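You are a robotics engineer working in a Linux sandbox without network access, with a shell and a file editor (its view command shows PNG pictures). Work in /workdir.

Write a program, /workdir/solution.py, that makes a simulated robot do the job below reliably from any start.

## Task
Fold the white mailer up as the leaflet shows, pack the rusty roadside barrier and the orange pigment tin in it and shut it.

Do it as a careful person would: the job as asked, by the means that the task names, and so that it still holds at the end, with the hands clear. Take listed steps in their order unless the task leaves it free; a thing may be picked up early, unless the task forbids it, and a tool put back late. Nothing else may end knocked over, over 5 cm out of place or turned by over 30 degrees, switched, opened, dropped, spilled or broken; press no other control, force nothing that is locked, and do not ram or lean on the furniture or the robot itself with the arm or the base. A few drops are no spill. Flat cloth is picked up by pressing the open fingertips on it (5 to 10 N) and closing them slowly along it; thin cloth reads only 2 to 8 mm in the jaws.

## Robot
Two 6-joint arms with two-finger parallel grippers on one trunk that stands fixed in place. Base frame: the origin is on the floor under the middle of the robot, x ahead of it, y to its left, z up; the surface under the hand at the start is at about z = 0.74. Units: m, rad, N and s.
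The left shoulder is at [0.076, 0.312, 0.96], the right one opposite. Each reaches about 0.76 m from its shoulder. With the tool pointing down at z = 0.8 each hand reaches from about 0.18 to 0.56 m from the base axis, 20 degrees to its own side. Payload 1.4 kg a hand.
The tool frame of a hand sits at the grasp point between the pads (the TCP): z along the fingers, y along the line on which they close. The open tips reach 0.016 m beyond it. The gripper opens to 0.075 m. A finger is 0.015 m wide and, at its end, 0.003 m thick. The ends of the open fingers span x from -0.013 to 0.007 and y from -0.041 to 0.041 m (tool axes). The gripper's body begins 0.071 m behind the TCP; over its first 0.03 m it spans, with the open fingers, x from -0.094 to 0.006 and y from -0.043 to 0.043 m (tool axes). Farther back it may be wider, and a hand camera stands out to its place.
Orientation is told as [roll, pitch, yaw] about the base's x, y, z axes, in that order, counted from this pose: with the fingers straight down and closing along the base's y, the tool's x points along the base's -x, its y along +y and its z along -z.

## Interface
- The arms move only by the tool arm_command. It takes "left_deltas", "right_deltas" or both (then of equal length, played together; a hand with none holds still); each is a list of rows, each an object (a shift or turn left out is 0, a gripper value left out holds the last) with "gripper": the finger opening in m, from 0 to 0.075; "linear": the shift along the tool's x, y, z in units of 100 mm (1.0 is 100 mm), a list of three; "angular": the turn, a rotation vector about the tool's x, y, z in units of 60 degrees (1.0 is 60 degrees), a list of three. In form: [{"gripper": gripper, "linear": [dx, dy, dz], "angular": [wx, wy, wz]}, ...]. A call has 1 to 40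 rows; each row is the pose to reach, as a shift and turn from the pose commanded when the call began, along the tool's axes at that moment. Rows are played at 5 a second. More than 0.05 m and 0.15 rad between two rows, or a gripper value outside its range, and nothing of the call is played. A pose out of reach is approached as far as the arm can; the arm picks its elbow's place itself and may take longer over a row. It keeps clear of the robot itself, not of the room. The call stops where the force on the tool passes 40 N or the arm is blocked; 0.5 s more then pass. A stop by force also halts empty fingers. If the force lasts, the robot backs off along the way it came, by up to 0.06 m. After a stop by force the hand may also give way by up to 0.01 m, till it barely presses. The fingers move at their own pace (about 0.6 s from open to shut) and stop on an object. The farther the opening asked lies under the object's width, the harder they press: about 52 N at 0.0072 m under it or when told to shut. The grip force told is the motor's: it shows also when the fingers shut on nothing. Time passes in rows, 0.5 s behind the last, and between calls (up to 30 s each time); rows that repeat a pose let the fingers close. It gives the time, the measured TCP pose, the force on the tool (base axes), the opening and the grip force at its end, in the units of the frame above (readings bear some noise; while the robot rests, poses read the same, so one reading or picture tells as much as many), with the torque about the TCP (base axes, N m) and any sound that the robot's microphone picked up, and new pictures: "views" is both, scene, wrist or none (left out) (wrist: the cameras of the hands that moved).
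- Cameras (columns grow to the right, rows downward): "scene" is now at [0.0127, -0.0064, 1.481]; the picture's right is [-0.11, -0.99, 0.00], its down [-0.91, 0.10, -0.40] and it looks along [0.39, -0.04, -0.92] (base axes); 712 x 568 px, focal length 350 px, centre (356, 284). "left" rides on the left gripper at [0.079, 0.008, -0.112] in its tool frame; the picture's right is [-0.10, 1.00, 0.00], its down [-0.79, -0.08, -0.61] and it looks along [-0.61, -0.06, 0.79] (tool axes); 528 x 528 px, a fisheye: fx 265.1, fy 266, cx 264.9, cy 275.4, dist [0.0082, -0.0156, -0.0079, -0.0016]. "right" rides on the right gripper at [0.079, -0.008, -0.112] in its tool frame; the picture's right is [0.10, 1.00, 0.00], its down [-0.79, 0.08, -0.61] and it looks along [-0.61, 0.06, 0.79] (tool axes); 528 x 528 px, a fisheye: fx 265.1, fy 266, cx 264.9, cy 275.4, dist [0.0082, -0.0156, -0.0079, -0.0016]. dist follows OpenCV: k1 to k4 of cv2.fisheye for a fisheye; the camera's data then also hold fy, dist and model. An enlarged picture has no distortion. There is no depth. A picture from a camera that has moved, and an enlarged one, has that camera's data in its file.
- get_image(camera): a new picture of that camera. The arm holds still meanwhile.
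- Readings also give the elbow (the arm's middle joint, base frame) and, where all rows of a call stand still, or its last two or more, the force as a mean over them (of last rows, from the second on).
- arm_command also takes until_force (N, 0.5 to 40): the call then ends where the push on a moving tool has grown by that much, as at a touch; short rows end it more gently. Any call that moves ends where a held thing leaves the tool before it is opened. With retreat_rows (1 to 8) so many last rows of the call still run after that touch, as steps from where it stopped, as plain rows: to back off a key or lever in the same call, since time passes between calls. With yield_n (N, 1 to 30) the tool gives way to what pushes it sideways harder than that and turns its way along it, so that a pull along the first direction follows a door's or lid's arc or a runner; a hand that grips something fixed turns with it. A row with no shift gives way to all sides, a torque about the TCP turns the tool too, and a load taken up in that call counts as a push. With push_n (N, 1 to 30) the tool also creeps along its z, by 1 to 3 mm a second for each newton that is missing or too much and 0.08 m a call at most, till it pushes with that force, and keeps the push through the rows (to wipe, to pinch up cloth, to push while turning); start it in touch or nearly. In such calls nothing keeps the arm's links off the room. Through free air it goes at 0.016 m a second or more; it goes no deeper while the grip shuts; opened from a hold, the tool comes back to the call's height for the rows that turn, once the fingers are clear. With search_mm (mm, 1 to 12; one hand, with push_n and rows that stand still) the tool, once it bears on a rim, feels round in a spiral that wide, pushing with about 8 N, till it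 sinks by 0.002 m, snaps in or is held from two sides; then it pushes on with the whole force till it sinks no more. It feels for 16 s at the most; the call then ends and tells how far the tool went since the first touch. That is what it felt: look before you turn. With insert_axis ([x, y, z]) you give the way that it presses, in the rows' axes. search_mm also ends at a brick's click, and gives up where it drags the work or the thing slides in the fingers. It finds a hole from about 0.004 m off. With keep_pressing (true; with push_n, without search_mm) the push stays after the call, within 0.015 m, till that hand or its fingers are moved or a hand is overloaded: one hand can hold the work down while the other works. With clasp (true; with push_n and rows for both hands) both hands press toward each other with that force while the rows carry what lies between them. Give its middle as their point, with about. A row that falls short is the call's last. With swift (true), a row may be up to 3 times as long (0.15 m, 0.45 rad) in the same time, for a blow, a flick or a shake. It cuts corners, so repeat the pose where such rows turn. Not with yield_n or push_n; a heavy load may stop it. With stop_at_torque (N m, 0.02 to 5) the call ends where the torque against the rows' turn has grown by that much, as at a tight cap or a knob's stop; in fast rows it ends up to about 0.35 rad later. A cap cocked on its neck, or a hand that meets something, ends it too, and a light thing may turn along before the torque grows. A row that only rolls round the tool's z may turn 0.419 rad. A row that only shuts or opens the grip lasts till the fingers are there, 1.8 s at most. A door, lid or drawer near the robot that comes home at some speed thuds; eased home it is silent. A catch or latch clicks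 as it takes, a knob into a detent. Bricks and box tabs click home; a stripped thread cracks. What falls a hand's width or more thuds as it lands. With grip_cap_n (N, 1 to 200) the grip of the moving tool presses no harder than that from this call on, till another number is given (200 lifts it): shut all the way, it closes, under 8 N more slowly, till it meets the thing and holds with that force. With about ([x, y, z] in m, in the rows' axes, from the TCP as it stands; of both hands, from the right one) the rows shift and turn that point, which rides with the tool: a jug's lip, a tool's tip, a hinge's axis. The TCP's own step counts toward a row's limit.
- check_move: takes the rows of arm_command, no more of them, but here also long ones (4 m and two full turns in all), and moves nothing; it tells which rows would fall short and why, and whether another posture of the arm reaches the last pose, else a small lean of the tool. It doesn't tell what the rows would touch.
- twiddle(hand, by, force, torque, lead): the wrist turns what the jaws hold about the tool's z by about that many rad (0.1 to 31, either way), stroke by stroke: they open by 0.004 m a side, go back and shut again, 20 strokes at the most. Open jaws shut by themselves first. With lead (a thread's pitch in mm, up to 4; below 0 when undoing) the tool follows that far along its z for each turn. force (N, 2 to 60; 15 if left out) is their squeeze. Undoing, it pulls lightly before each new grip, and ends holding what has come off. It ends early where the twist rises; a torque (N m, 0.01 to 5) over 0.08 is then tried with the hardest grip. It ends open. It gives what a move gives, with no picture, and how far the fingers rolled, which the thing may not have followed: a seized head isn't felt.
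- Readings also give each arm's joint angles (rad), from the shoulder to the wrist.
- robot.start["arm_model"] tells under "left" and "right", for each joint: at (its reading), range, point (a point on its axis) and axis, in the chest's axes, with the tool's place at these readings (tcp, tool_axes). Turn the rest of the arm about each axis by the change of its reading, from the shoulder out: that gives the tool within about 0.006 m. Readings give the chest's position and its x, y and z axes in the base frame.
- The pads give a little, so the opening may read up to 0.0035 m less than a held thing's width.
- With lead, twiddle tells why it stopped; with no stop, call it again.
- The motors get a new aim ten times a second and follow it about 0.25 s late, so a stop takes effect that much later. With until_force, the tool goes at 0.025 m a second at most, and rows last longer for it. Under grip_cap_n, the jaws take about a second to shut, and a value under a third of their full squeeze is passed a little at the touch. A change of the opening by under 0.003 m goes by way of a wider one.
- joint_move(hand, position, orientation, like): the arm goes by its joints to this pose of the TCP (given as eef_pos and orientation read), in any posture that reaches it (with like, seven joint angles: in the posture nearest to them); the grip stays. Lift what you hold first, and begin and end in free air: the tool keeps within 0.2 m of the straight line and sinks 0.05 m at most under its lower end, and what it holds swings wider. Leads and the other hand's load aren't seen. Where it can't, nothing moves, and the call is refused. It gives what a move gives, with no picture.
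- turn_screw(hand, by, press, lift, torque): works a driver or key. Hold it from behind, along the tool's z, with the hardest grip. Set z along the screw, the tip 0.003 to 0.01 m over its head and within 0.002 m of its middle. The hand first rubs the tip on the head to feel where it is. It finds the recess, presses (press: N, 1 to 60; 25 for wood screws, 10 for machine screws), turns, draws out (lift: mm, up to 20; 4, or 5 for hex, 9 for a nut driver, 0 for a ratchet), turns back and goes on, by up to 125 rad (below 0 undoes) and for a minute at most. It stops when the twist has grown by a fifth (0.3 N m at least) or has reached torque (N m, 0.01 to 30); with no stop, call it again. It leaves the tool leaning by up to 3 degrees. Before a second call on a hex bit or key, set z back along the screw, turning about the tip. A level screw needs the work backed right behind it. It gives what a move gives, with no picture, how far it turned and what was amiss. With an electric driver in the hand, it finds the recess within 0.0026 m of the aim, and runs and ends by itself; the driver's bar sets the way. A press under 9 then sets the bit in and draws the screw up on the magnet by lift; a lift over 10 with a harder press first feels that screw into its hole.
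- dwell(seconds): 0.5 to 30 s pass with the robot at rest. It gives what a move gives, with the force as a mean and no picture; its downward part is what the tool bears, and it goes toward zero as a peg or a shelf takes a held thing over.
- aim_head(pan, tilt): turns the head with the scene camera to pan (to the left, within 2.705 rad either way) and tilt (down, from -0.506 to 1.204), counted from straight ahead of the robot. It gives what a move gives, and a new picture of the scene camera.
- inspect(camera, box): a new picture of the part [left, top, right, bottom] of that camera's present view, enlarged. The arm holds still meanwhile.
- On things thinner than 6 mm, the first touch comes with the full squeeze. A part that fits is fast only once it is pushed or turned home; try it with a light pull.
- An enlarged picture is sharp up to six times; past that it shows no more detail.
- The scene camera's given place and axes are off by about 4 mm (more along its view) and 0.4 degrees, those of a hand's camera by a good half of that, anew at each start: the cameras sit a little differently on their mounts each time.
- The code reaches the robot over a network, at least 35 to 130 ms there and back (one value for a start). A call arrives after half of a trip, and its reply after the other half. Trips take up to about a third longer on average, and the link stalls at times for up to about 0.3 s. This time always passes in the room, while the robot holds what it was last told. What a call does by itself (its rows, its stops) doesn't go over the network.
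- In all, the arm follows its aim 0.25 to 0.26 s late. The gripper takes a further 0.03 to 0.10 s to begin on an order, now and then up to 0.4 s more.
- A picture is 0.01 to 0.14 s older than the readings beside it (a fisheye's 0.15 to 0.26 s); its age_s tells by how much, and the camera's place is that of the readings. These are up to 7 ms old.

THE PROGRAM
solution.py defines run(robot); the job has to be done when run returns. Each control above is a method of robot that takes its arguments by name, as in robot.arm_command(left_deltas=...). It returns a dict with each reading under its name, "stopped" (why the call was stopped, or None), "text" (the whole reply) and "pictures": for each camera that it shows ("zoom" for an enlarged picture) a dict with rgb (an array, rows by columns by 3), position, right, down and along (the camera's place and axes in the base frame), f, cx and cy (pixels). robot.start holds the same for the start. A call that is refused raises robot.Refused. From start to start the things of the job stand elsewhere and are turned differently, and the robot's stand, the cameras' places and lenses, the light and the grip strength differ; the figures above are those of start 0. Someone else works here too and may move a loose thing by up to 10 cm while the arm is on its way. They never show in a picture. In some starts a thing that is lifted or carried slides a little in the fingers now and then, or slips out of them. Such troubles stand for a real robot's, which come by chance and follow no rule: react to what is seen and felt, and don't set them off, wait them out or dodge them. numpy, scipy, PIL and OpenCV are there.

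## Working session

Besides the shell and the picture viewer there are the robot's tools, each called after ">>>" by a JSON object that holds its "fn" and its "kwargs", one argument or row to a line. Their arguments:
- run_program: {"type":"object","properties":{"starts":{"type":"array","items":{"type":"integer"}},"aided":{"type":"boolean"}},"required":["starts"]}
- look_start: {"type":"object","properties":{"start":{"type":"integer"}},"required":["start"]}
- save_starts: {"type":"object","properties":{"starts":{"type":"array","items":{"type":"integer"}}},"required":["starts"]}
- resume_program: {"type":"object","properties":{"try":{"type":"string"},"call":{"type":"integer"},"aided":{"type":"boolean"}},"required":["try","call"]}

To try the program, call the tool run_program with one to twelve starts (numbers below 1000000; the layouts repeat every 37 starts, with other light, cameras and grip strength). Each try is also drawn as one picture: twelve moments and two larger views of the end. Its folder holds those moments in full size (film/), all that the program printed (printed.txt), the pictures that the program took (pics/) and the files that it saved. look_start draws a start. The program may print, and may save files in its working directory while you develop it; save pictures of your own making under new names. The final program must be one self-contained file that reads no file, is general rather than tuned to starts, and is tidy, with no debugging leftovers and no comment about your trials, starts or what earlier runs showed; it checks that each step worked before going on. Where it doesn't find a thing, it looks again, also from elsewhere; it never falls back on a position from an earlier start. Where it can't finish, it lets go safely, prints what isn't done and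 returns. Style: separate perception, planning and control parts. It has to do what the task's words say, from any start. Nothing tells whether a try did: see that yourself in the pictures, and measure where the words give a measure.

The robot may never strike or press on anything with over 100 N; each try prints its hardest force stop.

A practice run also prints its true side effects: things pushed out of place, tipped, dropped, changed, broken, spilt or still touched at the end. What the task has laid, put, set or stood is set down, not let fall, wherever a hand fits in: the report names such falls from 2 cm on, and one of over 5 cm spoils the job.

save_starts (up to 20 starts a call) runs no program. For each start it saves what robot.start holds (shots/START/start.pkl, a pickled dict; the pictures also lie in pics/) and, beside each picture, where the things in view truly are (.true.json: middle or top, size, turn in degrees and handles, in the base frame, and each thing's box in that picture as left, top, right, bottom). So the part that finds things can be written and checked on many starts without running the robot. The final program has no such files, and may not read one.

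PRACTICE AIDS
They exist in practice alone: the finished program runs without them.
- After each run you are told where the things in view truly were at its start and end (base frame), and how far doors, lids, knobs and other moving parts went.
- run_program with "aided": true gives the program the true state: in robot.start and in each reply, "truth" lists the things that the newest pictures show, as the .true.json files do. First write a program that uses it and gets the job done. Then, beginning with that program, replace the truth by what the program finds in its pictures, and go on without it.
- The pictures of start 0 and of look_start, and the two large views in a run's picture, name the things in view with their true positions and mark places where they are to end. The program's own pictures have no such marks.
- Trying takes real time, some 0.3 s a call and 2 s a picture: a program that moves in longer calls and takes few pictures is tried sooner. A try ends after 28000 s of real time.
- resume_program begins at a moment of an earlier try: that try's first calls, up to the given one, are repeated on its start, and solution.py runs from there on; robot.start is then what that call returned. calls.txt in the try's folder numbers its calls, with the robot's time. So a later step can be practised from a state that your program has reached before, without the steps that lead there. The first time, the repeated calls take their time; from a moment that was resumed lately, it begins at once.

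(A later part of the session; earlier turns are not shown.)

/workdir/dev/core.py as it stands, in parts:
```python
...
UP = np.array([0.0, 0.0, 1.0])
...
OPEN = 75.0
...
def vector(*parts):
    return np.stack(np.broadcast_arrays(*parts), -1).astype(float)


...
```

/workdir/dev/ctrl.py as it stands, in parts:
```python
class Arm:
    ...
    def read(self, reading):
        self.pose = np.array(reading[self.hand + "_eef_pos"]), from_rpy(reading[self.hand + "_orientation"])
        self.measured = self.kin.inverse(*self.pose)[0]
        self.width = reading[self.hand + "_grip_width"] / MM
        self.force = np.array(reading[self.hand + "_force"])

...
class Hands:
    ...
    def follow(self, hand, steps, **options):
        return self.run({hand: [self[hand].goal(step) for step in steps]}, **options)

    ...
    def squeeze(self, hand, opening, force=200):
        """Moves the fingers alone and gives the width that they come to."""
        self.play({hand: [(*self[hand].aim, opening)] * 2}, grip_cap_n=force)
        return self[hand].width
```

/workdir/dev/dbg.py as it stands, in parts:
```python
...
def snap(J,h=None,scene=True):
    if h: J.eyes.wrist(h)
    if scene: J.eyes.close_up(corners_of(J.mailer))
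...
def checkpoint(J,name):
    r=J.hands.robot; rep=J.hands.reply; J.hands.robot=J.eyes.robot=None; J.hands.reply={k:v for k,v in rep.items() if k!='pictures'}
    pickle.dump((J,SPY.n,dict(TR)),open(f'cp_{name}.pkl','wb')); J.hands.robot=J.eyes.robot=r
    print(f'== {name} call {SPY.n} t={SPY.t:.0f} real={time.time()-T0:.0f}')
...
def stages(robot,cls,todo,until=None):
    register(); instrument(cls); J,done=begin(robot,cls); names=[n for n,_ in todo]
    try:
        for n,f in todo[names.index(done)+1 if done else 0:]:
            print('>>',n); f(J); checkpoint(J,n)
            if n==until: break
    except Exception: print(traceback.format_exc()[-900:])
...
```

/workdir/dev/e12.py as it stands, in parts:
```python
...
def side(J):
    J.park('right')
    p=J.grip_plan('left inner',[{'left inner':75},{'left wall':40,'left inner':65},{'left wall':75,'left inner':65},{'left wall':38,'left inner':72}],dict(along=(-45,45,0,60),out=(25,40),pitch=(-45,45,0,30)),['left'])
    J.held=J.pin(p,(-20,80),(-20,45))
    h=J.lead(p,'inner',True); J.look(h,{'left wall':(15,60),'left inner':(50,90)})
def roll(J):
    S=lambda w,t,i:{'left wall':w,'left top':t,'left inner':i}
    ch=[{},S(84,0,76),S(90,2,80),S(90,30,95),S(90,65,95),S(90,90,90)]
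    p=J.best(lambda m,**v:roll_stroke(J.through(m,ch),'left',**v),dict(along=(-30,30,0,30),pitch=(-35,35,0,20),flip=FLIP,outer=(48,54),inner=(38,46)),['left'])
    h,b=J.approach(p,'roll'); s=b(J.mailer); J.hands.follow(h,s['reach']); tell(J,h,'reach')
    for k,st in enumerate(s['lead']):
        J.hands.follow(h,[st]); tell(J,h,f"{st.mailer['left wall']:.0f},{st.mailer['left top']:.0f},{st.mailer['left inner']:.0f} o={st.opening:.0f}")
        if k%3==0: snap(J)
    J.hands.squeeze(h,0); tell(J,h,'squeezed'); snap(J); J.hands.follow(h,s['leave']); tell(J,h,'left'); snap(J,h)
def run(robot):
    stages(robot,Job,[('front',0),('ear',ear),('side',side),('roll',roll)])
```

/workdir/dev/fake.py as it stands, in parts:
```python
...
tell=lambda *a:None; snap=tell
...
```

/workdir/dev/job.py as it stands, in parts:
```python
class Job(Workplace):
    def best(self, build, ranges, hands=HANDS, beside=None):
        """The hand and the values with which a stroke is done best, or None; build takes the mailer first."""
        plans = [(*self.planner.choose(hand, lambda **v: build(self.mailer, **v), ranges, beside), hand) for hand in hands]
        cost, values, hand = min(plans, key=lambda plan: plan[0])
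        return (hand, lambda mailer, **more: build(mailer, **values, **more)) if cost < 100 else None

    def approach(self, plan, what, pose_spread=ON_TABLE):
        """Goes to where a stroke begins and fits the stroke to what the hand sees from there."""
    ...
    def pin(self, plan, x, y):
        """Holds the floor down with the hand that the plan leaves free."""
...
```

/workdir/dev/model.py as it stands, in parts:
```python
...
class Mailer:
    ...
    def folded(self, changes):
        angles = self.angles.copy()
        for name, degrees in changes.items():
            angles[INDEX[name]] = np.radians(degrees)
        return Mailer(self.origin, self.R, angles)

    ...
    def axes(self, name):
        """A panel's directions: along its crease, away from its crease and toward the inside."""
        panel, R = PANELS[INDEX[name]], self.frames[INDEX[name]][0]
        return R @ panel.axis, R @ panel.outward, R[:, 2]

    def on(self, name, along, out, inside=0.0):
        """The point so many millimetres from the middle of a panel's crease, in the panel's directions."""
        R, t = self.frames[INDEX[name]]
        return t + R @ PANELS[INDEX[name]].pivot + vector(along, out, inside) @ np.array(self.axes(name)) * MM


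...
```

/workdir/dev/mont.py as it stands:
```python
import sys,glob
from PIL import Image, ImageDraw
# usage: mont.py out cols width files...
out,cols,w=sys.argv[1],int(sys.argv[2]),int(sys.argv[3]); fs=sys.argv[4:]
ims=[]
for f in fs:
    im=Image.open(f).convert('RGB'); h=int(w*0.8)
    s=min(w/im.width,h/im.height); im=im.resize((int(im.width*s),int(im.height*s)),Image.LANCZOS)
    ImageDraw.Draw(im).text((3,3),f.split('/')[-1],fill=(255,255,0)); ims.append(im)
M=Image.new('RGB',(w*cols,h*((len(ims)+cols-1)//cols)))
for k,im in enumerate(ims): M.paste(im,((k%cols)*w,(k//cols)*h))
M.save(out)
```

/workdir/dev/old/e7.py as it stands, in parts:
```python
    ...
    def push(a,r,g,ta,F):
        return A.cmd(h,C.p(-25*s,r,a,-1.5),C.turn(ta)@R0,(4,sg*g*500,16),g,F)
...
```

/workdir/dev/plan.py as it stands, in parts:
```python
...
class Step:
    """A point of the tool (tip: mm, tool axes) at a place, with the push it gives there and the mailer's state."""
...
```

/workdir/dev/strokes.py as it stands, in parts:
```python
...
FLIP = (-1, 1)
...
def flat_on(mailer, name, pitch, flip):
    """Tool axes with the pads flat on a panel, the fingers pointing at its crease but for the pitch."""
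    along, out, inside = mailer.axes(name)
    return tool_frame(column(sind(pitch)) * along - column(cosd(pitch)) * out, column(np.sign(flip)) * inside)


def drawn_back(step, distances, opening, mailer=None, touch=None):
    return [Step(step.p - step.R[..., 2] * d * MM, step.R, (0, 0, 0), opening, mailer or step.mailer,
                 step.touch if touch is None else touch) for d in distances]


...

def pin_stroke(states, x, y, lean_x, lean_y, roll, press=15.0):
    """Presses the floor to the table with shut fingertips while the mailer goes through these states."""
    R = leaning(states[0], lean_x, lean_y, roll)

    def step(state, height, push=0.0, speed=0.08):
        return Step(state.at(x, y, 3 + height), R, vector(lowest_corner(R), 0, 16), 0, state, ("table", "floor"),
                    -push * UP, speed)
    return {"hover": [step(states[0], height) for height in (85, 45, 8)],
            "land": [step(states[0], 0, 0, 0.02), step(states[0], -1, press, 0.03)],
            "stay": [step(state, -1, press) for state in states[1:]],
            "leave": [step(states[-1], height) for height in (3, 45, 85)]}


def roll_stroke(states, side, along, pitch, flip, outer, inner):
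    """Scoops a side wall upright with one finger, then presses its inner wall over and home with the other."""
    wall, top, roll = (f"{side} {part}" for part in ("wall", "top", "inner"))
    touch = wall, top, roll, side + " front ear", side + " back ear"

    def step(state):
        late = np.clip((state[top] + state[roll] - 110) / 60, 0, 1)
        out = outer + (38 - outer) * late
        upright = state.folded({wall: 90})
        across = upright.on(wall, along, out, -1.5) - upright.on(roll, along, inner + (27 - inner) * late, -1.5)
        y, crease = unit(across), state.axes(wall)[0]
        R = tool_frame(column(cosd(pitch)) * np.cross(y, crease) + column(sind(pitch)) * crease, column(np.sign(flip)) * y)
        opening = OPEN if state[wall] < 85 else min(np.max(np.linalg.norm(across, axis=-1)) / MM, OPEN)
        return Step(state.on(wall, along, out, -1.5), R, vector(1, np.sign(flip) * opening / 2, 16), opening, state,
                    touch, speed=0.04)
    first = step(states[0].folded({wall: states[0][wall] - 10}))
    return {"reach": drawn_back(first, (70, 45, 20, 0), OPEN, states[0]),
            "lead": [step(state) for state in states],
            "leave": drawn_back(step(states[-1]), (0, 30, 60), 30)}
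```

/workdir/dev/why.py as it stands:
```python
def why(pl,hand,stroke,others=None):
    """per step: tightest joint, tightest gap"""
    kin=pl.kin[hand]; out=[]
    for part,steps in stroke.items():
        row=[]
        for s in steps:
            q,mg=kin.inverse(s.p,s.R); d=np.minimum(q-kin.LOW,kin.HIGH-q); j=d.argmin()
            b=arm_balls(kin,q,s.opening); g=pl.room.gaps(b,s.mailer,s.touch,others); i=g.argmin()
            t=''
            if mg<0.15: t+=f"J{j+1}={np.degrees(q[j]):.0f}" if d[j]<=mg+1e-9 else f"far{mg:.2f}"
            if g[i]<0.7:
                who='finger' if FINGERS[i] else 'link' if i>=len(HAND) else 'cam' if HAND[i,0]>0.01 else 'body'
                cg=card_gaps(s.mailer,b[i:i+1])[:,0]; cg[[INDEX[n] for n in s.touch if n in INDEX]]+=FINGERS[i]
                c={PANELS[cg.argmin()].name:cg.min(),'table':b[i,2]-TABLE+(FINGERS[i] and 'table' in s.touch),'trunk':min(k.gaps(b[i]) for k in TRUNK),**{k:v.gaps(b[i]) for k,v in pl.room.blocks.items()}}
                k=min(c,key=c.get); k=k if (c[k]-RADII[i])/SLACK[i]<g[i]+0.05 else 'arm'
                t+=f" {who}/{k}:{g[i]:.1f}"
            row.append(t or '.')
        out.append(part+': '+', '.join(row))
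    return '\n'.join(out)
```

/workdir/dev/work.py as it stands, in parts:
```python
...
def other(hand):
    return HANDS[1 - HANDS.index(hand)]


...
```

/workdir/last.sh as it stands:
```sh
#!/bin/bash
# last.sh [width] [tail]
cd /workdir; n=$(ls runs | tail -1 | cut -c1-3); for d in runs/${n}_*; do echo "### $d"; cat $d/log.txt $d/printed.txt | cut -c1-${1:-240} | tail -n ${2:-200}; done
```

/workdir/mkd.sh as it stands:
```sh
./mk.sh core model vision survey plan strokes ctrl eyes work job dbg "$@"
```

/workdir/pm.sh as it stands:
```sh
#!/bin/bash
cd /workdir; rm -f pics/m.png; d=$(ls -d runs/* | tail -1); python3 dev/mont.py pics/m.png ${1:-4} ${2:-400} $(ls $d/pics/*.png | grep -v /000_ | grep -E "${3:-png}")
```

View /workdir/pics/m.png

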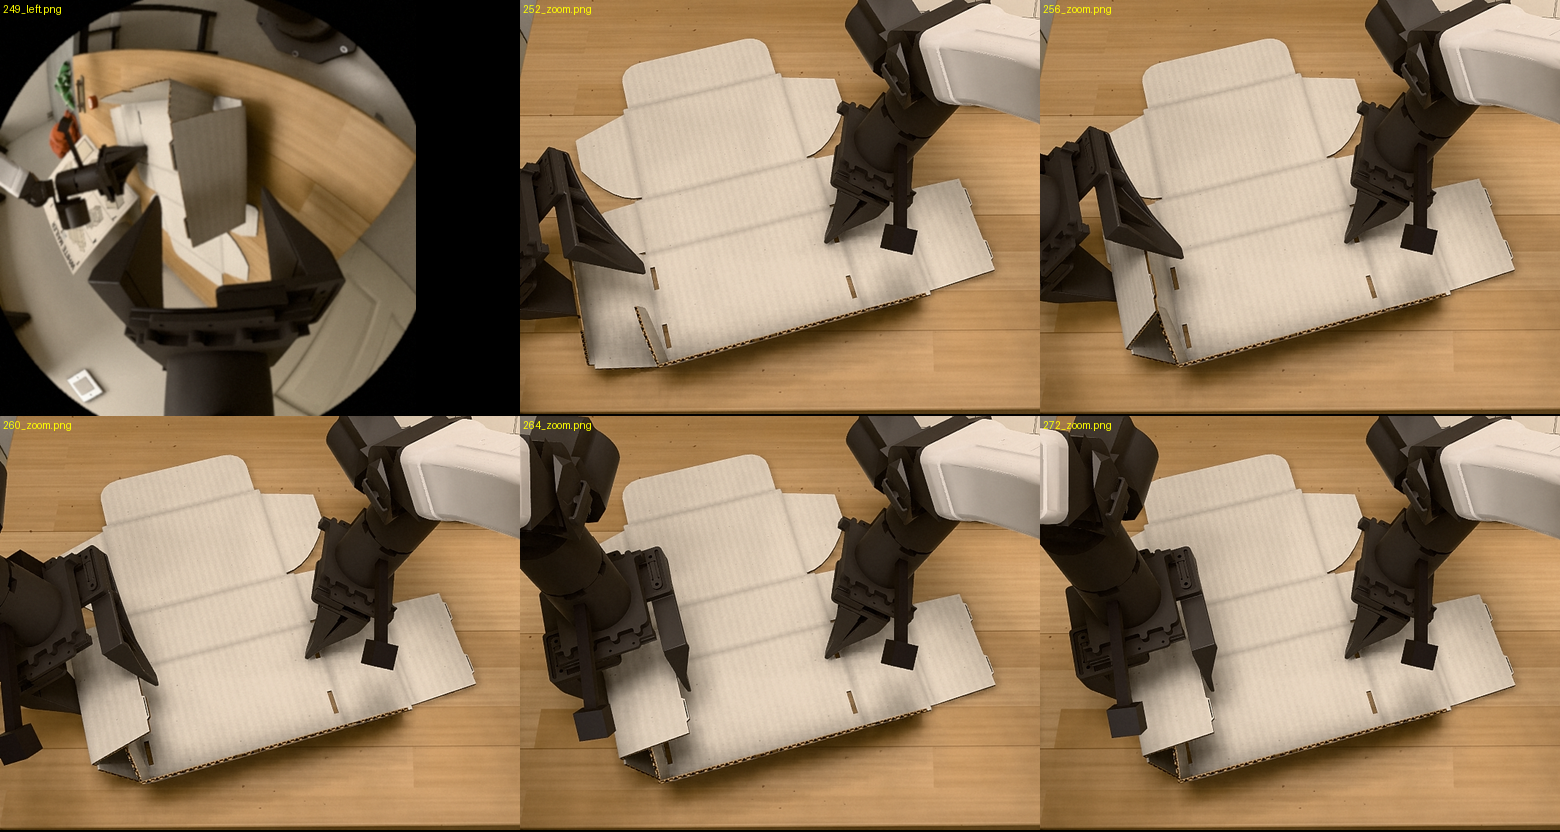

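```bash
cd /workdir
python3 - <<'E'
s=open('dev/strokes.py').read()
s=s[:s.index('def roll_stroke')]+'''def roll_stroke(mailer, side, along, pitch, flip, tilt=54.0):
    """Scoops a side wall upright with one finger, then presses its inner wall over and home with the other."""
    wall, top, roll = (f"{side} {part}" for part in ("wall", "top", "inner"))
    touch = wall, top, roll, side + " front ear", side + " back ear"
    inward = mailer.folded({wall: 90}).axes(wall)[2]

    def step(angle, lean, opening, state, push=(0, 0), out=46):
        R = flat_on(mailer.folded({wall: 90 - lean}), wall, pitch, flip)
        return Step(mailer.folded({wall: angle}).on(wall, along, out, -1.5), R,
                    vector(1, -np.sign(flip) * opening / 2, 16), opening, state, touch,
                    push[0] * inward - push[1] * UP, 0.05)

    def rolled(total):
        return mailer.folded({wall: 90, top: (total - 75) * 6 / 7, roll: 75 + (total - 75) / 7})
    angles = np.linspace(mailer[wall], 90, 5)
    return {"reach": drawn_back(step(mailer[wall] - 10, tilt, OPEN, mailer), (70, 45, 20, 0), OPEN),
            "scoop": [step(a, tilt, OPEN, mailer.folded({wall: a}), (i, 0)) for i, a in enumerate(angles)],
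            "over": [step(90, tilt, opening, rolled(75), (4, 0)) for opening in (60, 45)]
            + [step(90, tilt * share, 45, rolled(125 - 50 * share), (3.5, 4 - 3 * share)) for share in (0.75, 0.5, 0.25, 0)],
            "home": [step(90, 0, opening, rolled(total), (3, 4), 42) for opening, total in ((33, 140), (22, 160), (11, 180))],
            "leave": drawn_back(step(90, 0, 10, rolled(180)), (0, 30, 60), 30)}
'''
open('dev/strokes.py','w').write(s)
s=open('dev/e12.py').read()
s=s[:s.index('def roll(')]+'''def roll(J):
    p=J.best(lambda m,**v:roll_stroke(m,'left',**v),dict(along=(-30,30,0,30),pitch=(-35,35,0,20),flip=FLIP),['left'])
    h,b=J.approach(p,'roll'); s=b(J.mailer); H=J.hands; H.follow(h,s['reach']); H.follow(h,s['scoop']); tell(J,h,'scoop')
    for k,st in enumerate(s['over']+s['home']):
        H.follow(h,[st],grip_cap_n=25); tell(J,h,f"o={st.opening:.0f}")
        if k in (1,5,7): snap(J)
    H.squeeze(h,0); tell(J,h,'squeezed'); snap(J,h); checkpoint(J,'sq'); H.follow(h,s['leave']); tell(J,h,'left'); snap(J,h)
def run(robot):
    stages(robot,Job,[('front',0),('ear',ear),('side',side),('roll',roll)])
'''
s=s.replace("J.held=J.pin(p,(-20,80),(-20,45))","J.held=J.pin(p,(-20,58),(-20,45))")
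open('dev/e12.py','w').write(s)
E
sed -i 's/lean_x, lean_y, roll, press=15.0/lean_x, lean_y, roll, press=20.0/' dev/strokes.py
./mkd.sh e12; WHY=3 python3 dev/fake.py /workdir/runs/025_start2/cp_side.pkl | cut -c1-400; echo /workdir/runs/025_start2/cp_side.pkl > resume.txt
```

```text
>> roll
  plan L 0.0 along=-0 pitch=0 flip=-0 0.9s
== sq call 220 t=20 real=1
== roll call 221 t=22 real=1
```

>>> {"fn": "resume_program", "kwargs": {
  "try": "025_start2",
  "call": 207,
  "aided": true
}}

```text
start 2: the program ran to its end; ended at 431 s after 22 calls; force stops 0; side effects: order box is still touched; order box left roll is still touched; order box left inner is still touched; picture: runs/026_start2/film.png
truly, at the start (base frame, m): white mailer middle [0.426, 0.18, 0.741], turned -42.0 degrees; rusty roadside barrier middle [0.4, -0.359, 0.752], turned 166.0 degrees; white mailer inside top [0.429, 0.183, 0.743], turned -42.0 degrees; orange pigment tin middle [0.401, -0.219, 0.749], turned 87.0 degrees; white mailer right front ear middle [0.454, 0.03, 0.741], turned to -0.0 degrees (shut 90.0, open 0.0); white mailer left inner wall middle [0.277, 0.317, 0.741], turned to 0.0 degrees (shut 90.0, open 0.0); white mailer left wall top middle [0.303, 0.293, 0.741], turned to 0.0 degrees (shut 90.0, open 0.0); white mailer left back ear middle [0.398, 0.331, 0.741], turned to 0.0 degrees (shut 90.0, open 0.0); white mailer left outer wall middle [0.329, 0.269, 0.741], turned to 0.0 degrees (shut 90.0, open 0.0); mailer leaflet middle [0.687, -0.216, 0.873], turned -95.0 degrees; white mailer front wall middle [0.363, 0.111, 0.741], turned to 0.0 degrees (shut 90.0, open 0.0); white mailer left lid wing middle [0.47, 0.394, 0.741], turned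 to 0.0 degrees (shut 90.0, open 0.0); white mailer right inner wall middle [0.576, 0.044, 0.741], turned to 0.0 degrees (shut 90.0, open 0.0); white mailer right wall top middle [0.549, 0.068, 0.741], turned to 0.0 degrees (shut 90.0, open 0.0); white mailer right outer wall middle [0.523, 0.092, 0.741], turned to 0.0 degrees (shut 90.0, open 0.0); white mailer left front ear middle [0.273, 0.194, 0.741], turned to -0.0 degrees (shut 90.0, open 0.0)
truly, at the end (base frame, m): white mailer middle [0.39, 0.134, 0.773], turned -72.0 degrees; white mailer inside top [0.394, 0.135, 0.774], turned -72.0 degrees; orange pigment tin middle [0.401, -0.219, 0.749], turned 87.0 degrees; white mailer left inner wall middle [0.364, 0.216, 0.863], turned to 103.6 degrees (shut 90.0, open 0.0); white mailer left wall top middle [0.355, 0.245, 0.858], turned to 2.5 degrees (shut 90.0, open 0.0); white mailer left outer wall middle [0.358, 0.235, 0.824], turned to 60.2 degrees (shut 90.0, open 0.0); white mailer right outer wall middle [0.429, 0.012, 0.747], turned to 2.3 degrees (shut 90.0, open 0.0); white mailer left front ear middle [0.316, 0.206, 0.832], turned to 75.1 degrees (shut 90.0, open 0.0); white mailer right back ear middle [0.515, 0.048, 0.748], turned to 1.4 degrees (shut 90.0, open 0.0); white mailer right wall top middle [0.44, -0.022, 0.741], turned to 9.5 degrees (shut 90.0, open 0.0); white mailer right front ear middle [0.358, -0.008, 0.775], turned to 0.1 degrees (shut 90.0, open 0.0); white mailer left back ear middle [0.443, 0.276, 0.798], turned to 0.3 degrees (shut 90.0, open 0.0); white mailer back wall middle [0.48, 0.162, 0.773], turned to -0.4 degrees (shut 90.0, open 0.0); white mailer right inner wall middle [0.451, -0.056, 0.741], turned to 0.3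 degrees (shut 90.0, open 0.0); white mailer front wall middle [0.321, 0.106, 0.802], turned to 66.6 degrees (shut 90.0, open 0.0); white mailer right lid wing middle [0.602, 0.087, 0.749], turned to 1.4 degrees (shut 90.0, open 0.0)
truly, parts that move: white mailer right front ear turns from 90 (shut) to 0 (open) degrees: -0 at the start, -0.1 to 0.1 on the way, 0.1 at the end; white mailer left inner wall turns from 90 (shut) to 0 (open) degrees: 0 at the start, 0 to 103.6 on the way, 103.6 at the end; white mailer left wall top turns from 90 (shut) to 0 (open) degrees: 0 at the start, -9.3 to 2.5 on the way, 2.5 at the end; white mailer left back ear turns from 90 (shut) to 0 (open) degrees: 0 at the start, 0 to 0.4 on the way, 0.3 at the end; white mailer left outer wall turns from 90 (shut) to 0 (open) degrees: 0 at the start, 0 to 78.6 on the way, 60.2 at the end; white mailer front wall turns from 90 (shut) to 0 (open) degrees: 0 at the start, 0 to 86.7 on the way, 66.6 at the end; white mailer left lid wing turns from 90 (shut) to 0 (open) degrees: 0 at the start, 0 to 0.3 on the way, 0.3 at the end; white mailer right inner wall turns from 90 (shut) to 0 (open) degrees: 0 at the start, 0 to 0.3 on the way, 0.3 at the end
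```

```bash
cd /workdir; ./last.sh 170; ./pm.sh 3 520
```

```text
### runs/026_start2
>> roll
  plan L 0.0 along=-0 pitch=0 flip=-0
  [209] look 284/322 [-0.  -0.  -0.1] front=66 Lfe=82 Lwall=29 Linner=72 @390.1,137.2,-74.1 | front=67 Lfe=82 Lwall=32 Linner=70 @386,139,-74
  [211] scoop L tip[-91, -3, 70] err[-13, -3, -7] w=75.1 F[-5, -7, 3] | front=67 Lfe=82 Lwall=62 Ltop=-8 Linner=74 @387,135,-73
  [212] o=60 L tip[-99, -5, 56] err[-16, -5, -15] w=65.3 F[-10, 2, 0] | front=67 Lfe=82 Lwall=43 Ltop=-9 Linner=99 @389,130,-71
  [213] o=45 L tip[-100, -5, 54] err[-13, -5, -11] w=65.1 F[-7, -5, 3] | front=67 Lfe=82 Lwall=41 Ltop=-8 Linner=99 @389,130,-71
  [215] o=45 L tip[-91, -5, 55] err[-7, -5, -6] w=65.1 F[-6, 0, 0] | front=67 Lfe=82 Lwall=52 Ltop=-7 Linner=99 @389,130,-71
  [216] o=45 L tip[-82, -5, 54] err[-2, -4, -4] w=65.1 F[-4, -3, 1] | front=67 Lfe=82 Lwall=62 Ltop=-5 Linner=98 @389,130,-71
  [217] o=45 L tip[-74, -5, 51] err[4, -4, -2] w=65.1 F[-4, -4, 2] | front=67 Lfe=82 Lwall=71 Ltop=-2 Linner=98 @389,130,-71
  [218] o=45 L tip[-69, -5, 46] err[7, -4, -2] w=65.1 F[-2, 1, 2] | front=66 Lfe=84 Lwall=79 Ltop=2 Linner=99 @389,130,-71
  [220] o=33 L tip[-73, -3, 45] err[9, -3, 1] w=64.8 F[2, 2, 5] | front=66 Lfe=83 Lwall=77 Ltop=2 Linner=101 @389,130,-72
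  [221] o=22 L tip[-74, -2, 45] err[14, -2, 1] w=64.8 F[2, 4, 1] | front=66 Lfe=83 Lwall=76 Ltop=2 Linner=101 @389,130,-72
  [223] o=11 L tip[-76, -2, 45] err[17, -2, 1] w=64.8 F[4, 2, 3] | front=66 Lfe=82 Lwall=74 Ltop=2 Linner=101 @389,130,-72
  [224] squeezed L tip[-76, -2, 45] err[17, -2, 1] w=64.8 F[2, 0, 3] | front=66 Lfe=82 Lwall=74 Ltop=2 Linner=101 @389,130,-72
== sq call 226 t=428 real=205
  [227] left L tip[-80, 1, 96] err[14, 1, -11] w=64.8 F[5, 4, -9] | front=67 Lfe=75 Lwall=60 Ltop=2 Linner=104 Rwall=2 Rtop=10 @390,134,-72 z32 tilt12
== roll call 229 t=431 real=214
```

```bash
cd /workdir; ls; ls dev runs; wc -l *.py dev/*.py 2>/dev/null
```

```text
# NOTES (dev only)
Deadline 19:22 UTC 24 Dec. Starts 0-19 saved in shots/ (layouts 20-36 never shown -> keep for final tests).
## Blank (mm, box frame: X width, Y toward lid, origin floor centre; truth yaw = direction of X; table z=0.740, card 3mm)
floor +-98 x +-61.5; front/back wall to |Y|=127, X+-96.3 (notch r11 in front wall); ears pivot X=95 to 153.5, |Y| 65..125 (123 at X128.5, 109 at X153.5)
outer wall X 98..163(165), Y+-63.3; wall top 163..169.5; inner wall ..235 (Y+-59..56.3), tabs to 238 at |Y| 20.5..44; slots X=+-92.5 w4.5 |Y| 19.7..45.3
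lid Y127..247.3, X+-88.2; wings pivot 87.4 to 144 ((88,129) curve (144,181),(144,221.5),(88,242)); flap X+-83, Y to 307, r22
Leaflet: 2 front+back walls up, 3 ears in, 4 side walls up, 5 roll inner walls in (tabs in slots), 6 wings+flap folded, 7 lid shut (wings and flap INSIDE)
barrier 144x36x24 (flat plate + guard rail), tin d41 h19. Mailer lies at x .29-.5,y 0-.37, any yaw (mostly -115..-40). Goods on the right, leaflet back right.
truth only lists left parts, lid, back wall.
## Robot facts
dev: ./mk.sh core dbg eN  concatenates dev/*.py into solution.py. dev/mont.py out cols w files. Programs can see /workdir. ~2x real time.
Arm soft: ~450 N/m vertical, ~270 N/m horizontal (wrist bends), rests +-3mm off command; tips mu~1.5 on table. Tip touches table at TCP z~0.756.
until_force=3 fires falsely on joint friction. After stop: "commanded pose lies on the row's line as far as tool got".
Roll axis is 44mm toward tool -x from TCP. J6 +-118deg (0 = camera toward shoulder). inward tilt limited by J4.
Finger (tool mm): straight edge x=+7; tip x -5..7 at z=+16; 45deg slope to x=-55 at z=-40, curving to x=-95 at z=-55; base z=-68. thickness 3 at tip, 8 at 28mm, 17 at 55, 26 at 75 (outer side). body y+-45, z -71..-100; motor cyl r30 at x=-44; camera cube 25mm at (85,0,-125) on stalk. True tip was ~10mm off reading.
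__pycache__
dev
last.sh
mk.sh
mkd.sh
pics
pm.sh
resume.txt
runs
shots
solution.py
start0
dev:
core.py
ctrl.py
dbg.py
e10.py
e11.py
e12.py
eyes.py
fake.py
job.py
layouts.pkl
lib.py
model.py
mont.py
old
plan.py
strokes.py
survey.py
t10.py
t11.py
t12.py
t13.py
t14.py
t15.py
t16.py
t17.py
t18.py
t9.py
top.py
undef.py
util.py
vision.py
why.py
work.py

runs:
002_start0
003_start0
004_start0
005_start0
006_start0
007_start0
008_start0
009_start0
010_start0
011_start0
012_start11
013_start11
014_start11
015_start11
016_start0
017_start0
018_start0
019_start11
019_start15
020_start2
020_start7
021_start2
022_start2
023_start2
024_start2
025_start2
026_start2
  1459 solution.py
   129 dev/core.py
   125 dev/ctrl.py
    95 dev/dbg.py
    12 dev/e10.py
    15 dev/e11.py
    20 dev/e12.py
   141 dev/eyes.py
    24 dev/fake.py
    78 dev/job.py
    30 dev/lib.py
   141 dev/model.py
    12 dev/mont.py
   196 dev/plan.py
   117 dev/strokes.py
   115 dev/survey.py
    18 dev/t10.py
    28 dev/t11.py
     8 dev/t12.py
    15 dev/t13.py
    13 dev/t14.py
    22 dev/t15.py
    22 dev/t16.py
    10 dev/t17.py
    27 dev/t18.py
     8 dev/t9.py
    15 dev/top.py
     8 dev/undef.py
    20 dev/util.py
   218 dev/vision.py
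    19 dev/why.py
    84 dev/work.py
  3244 total
```

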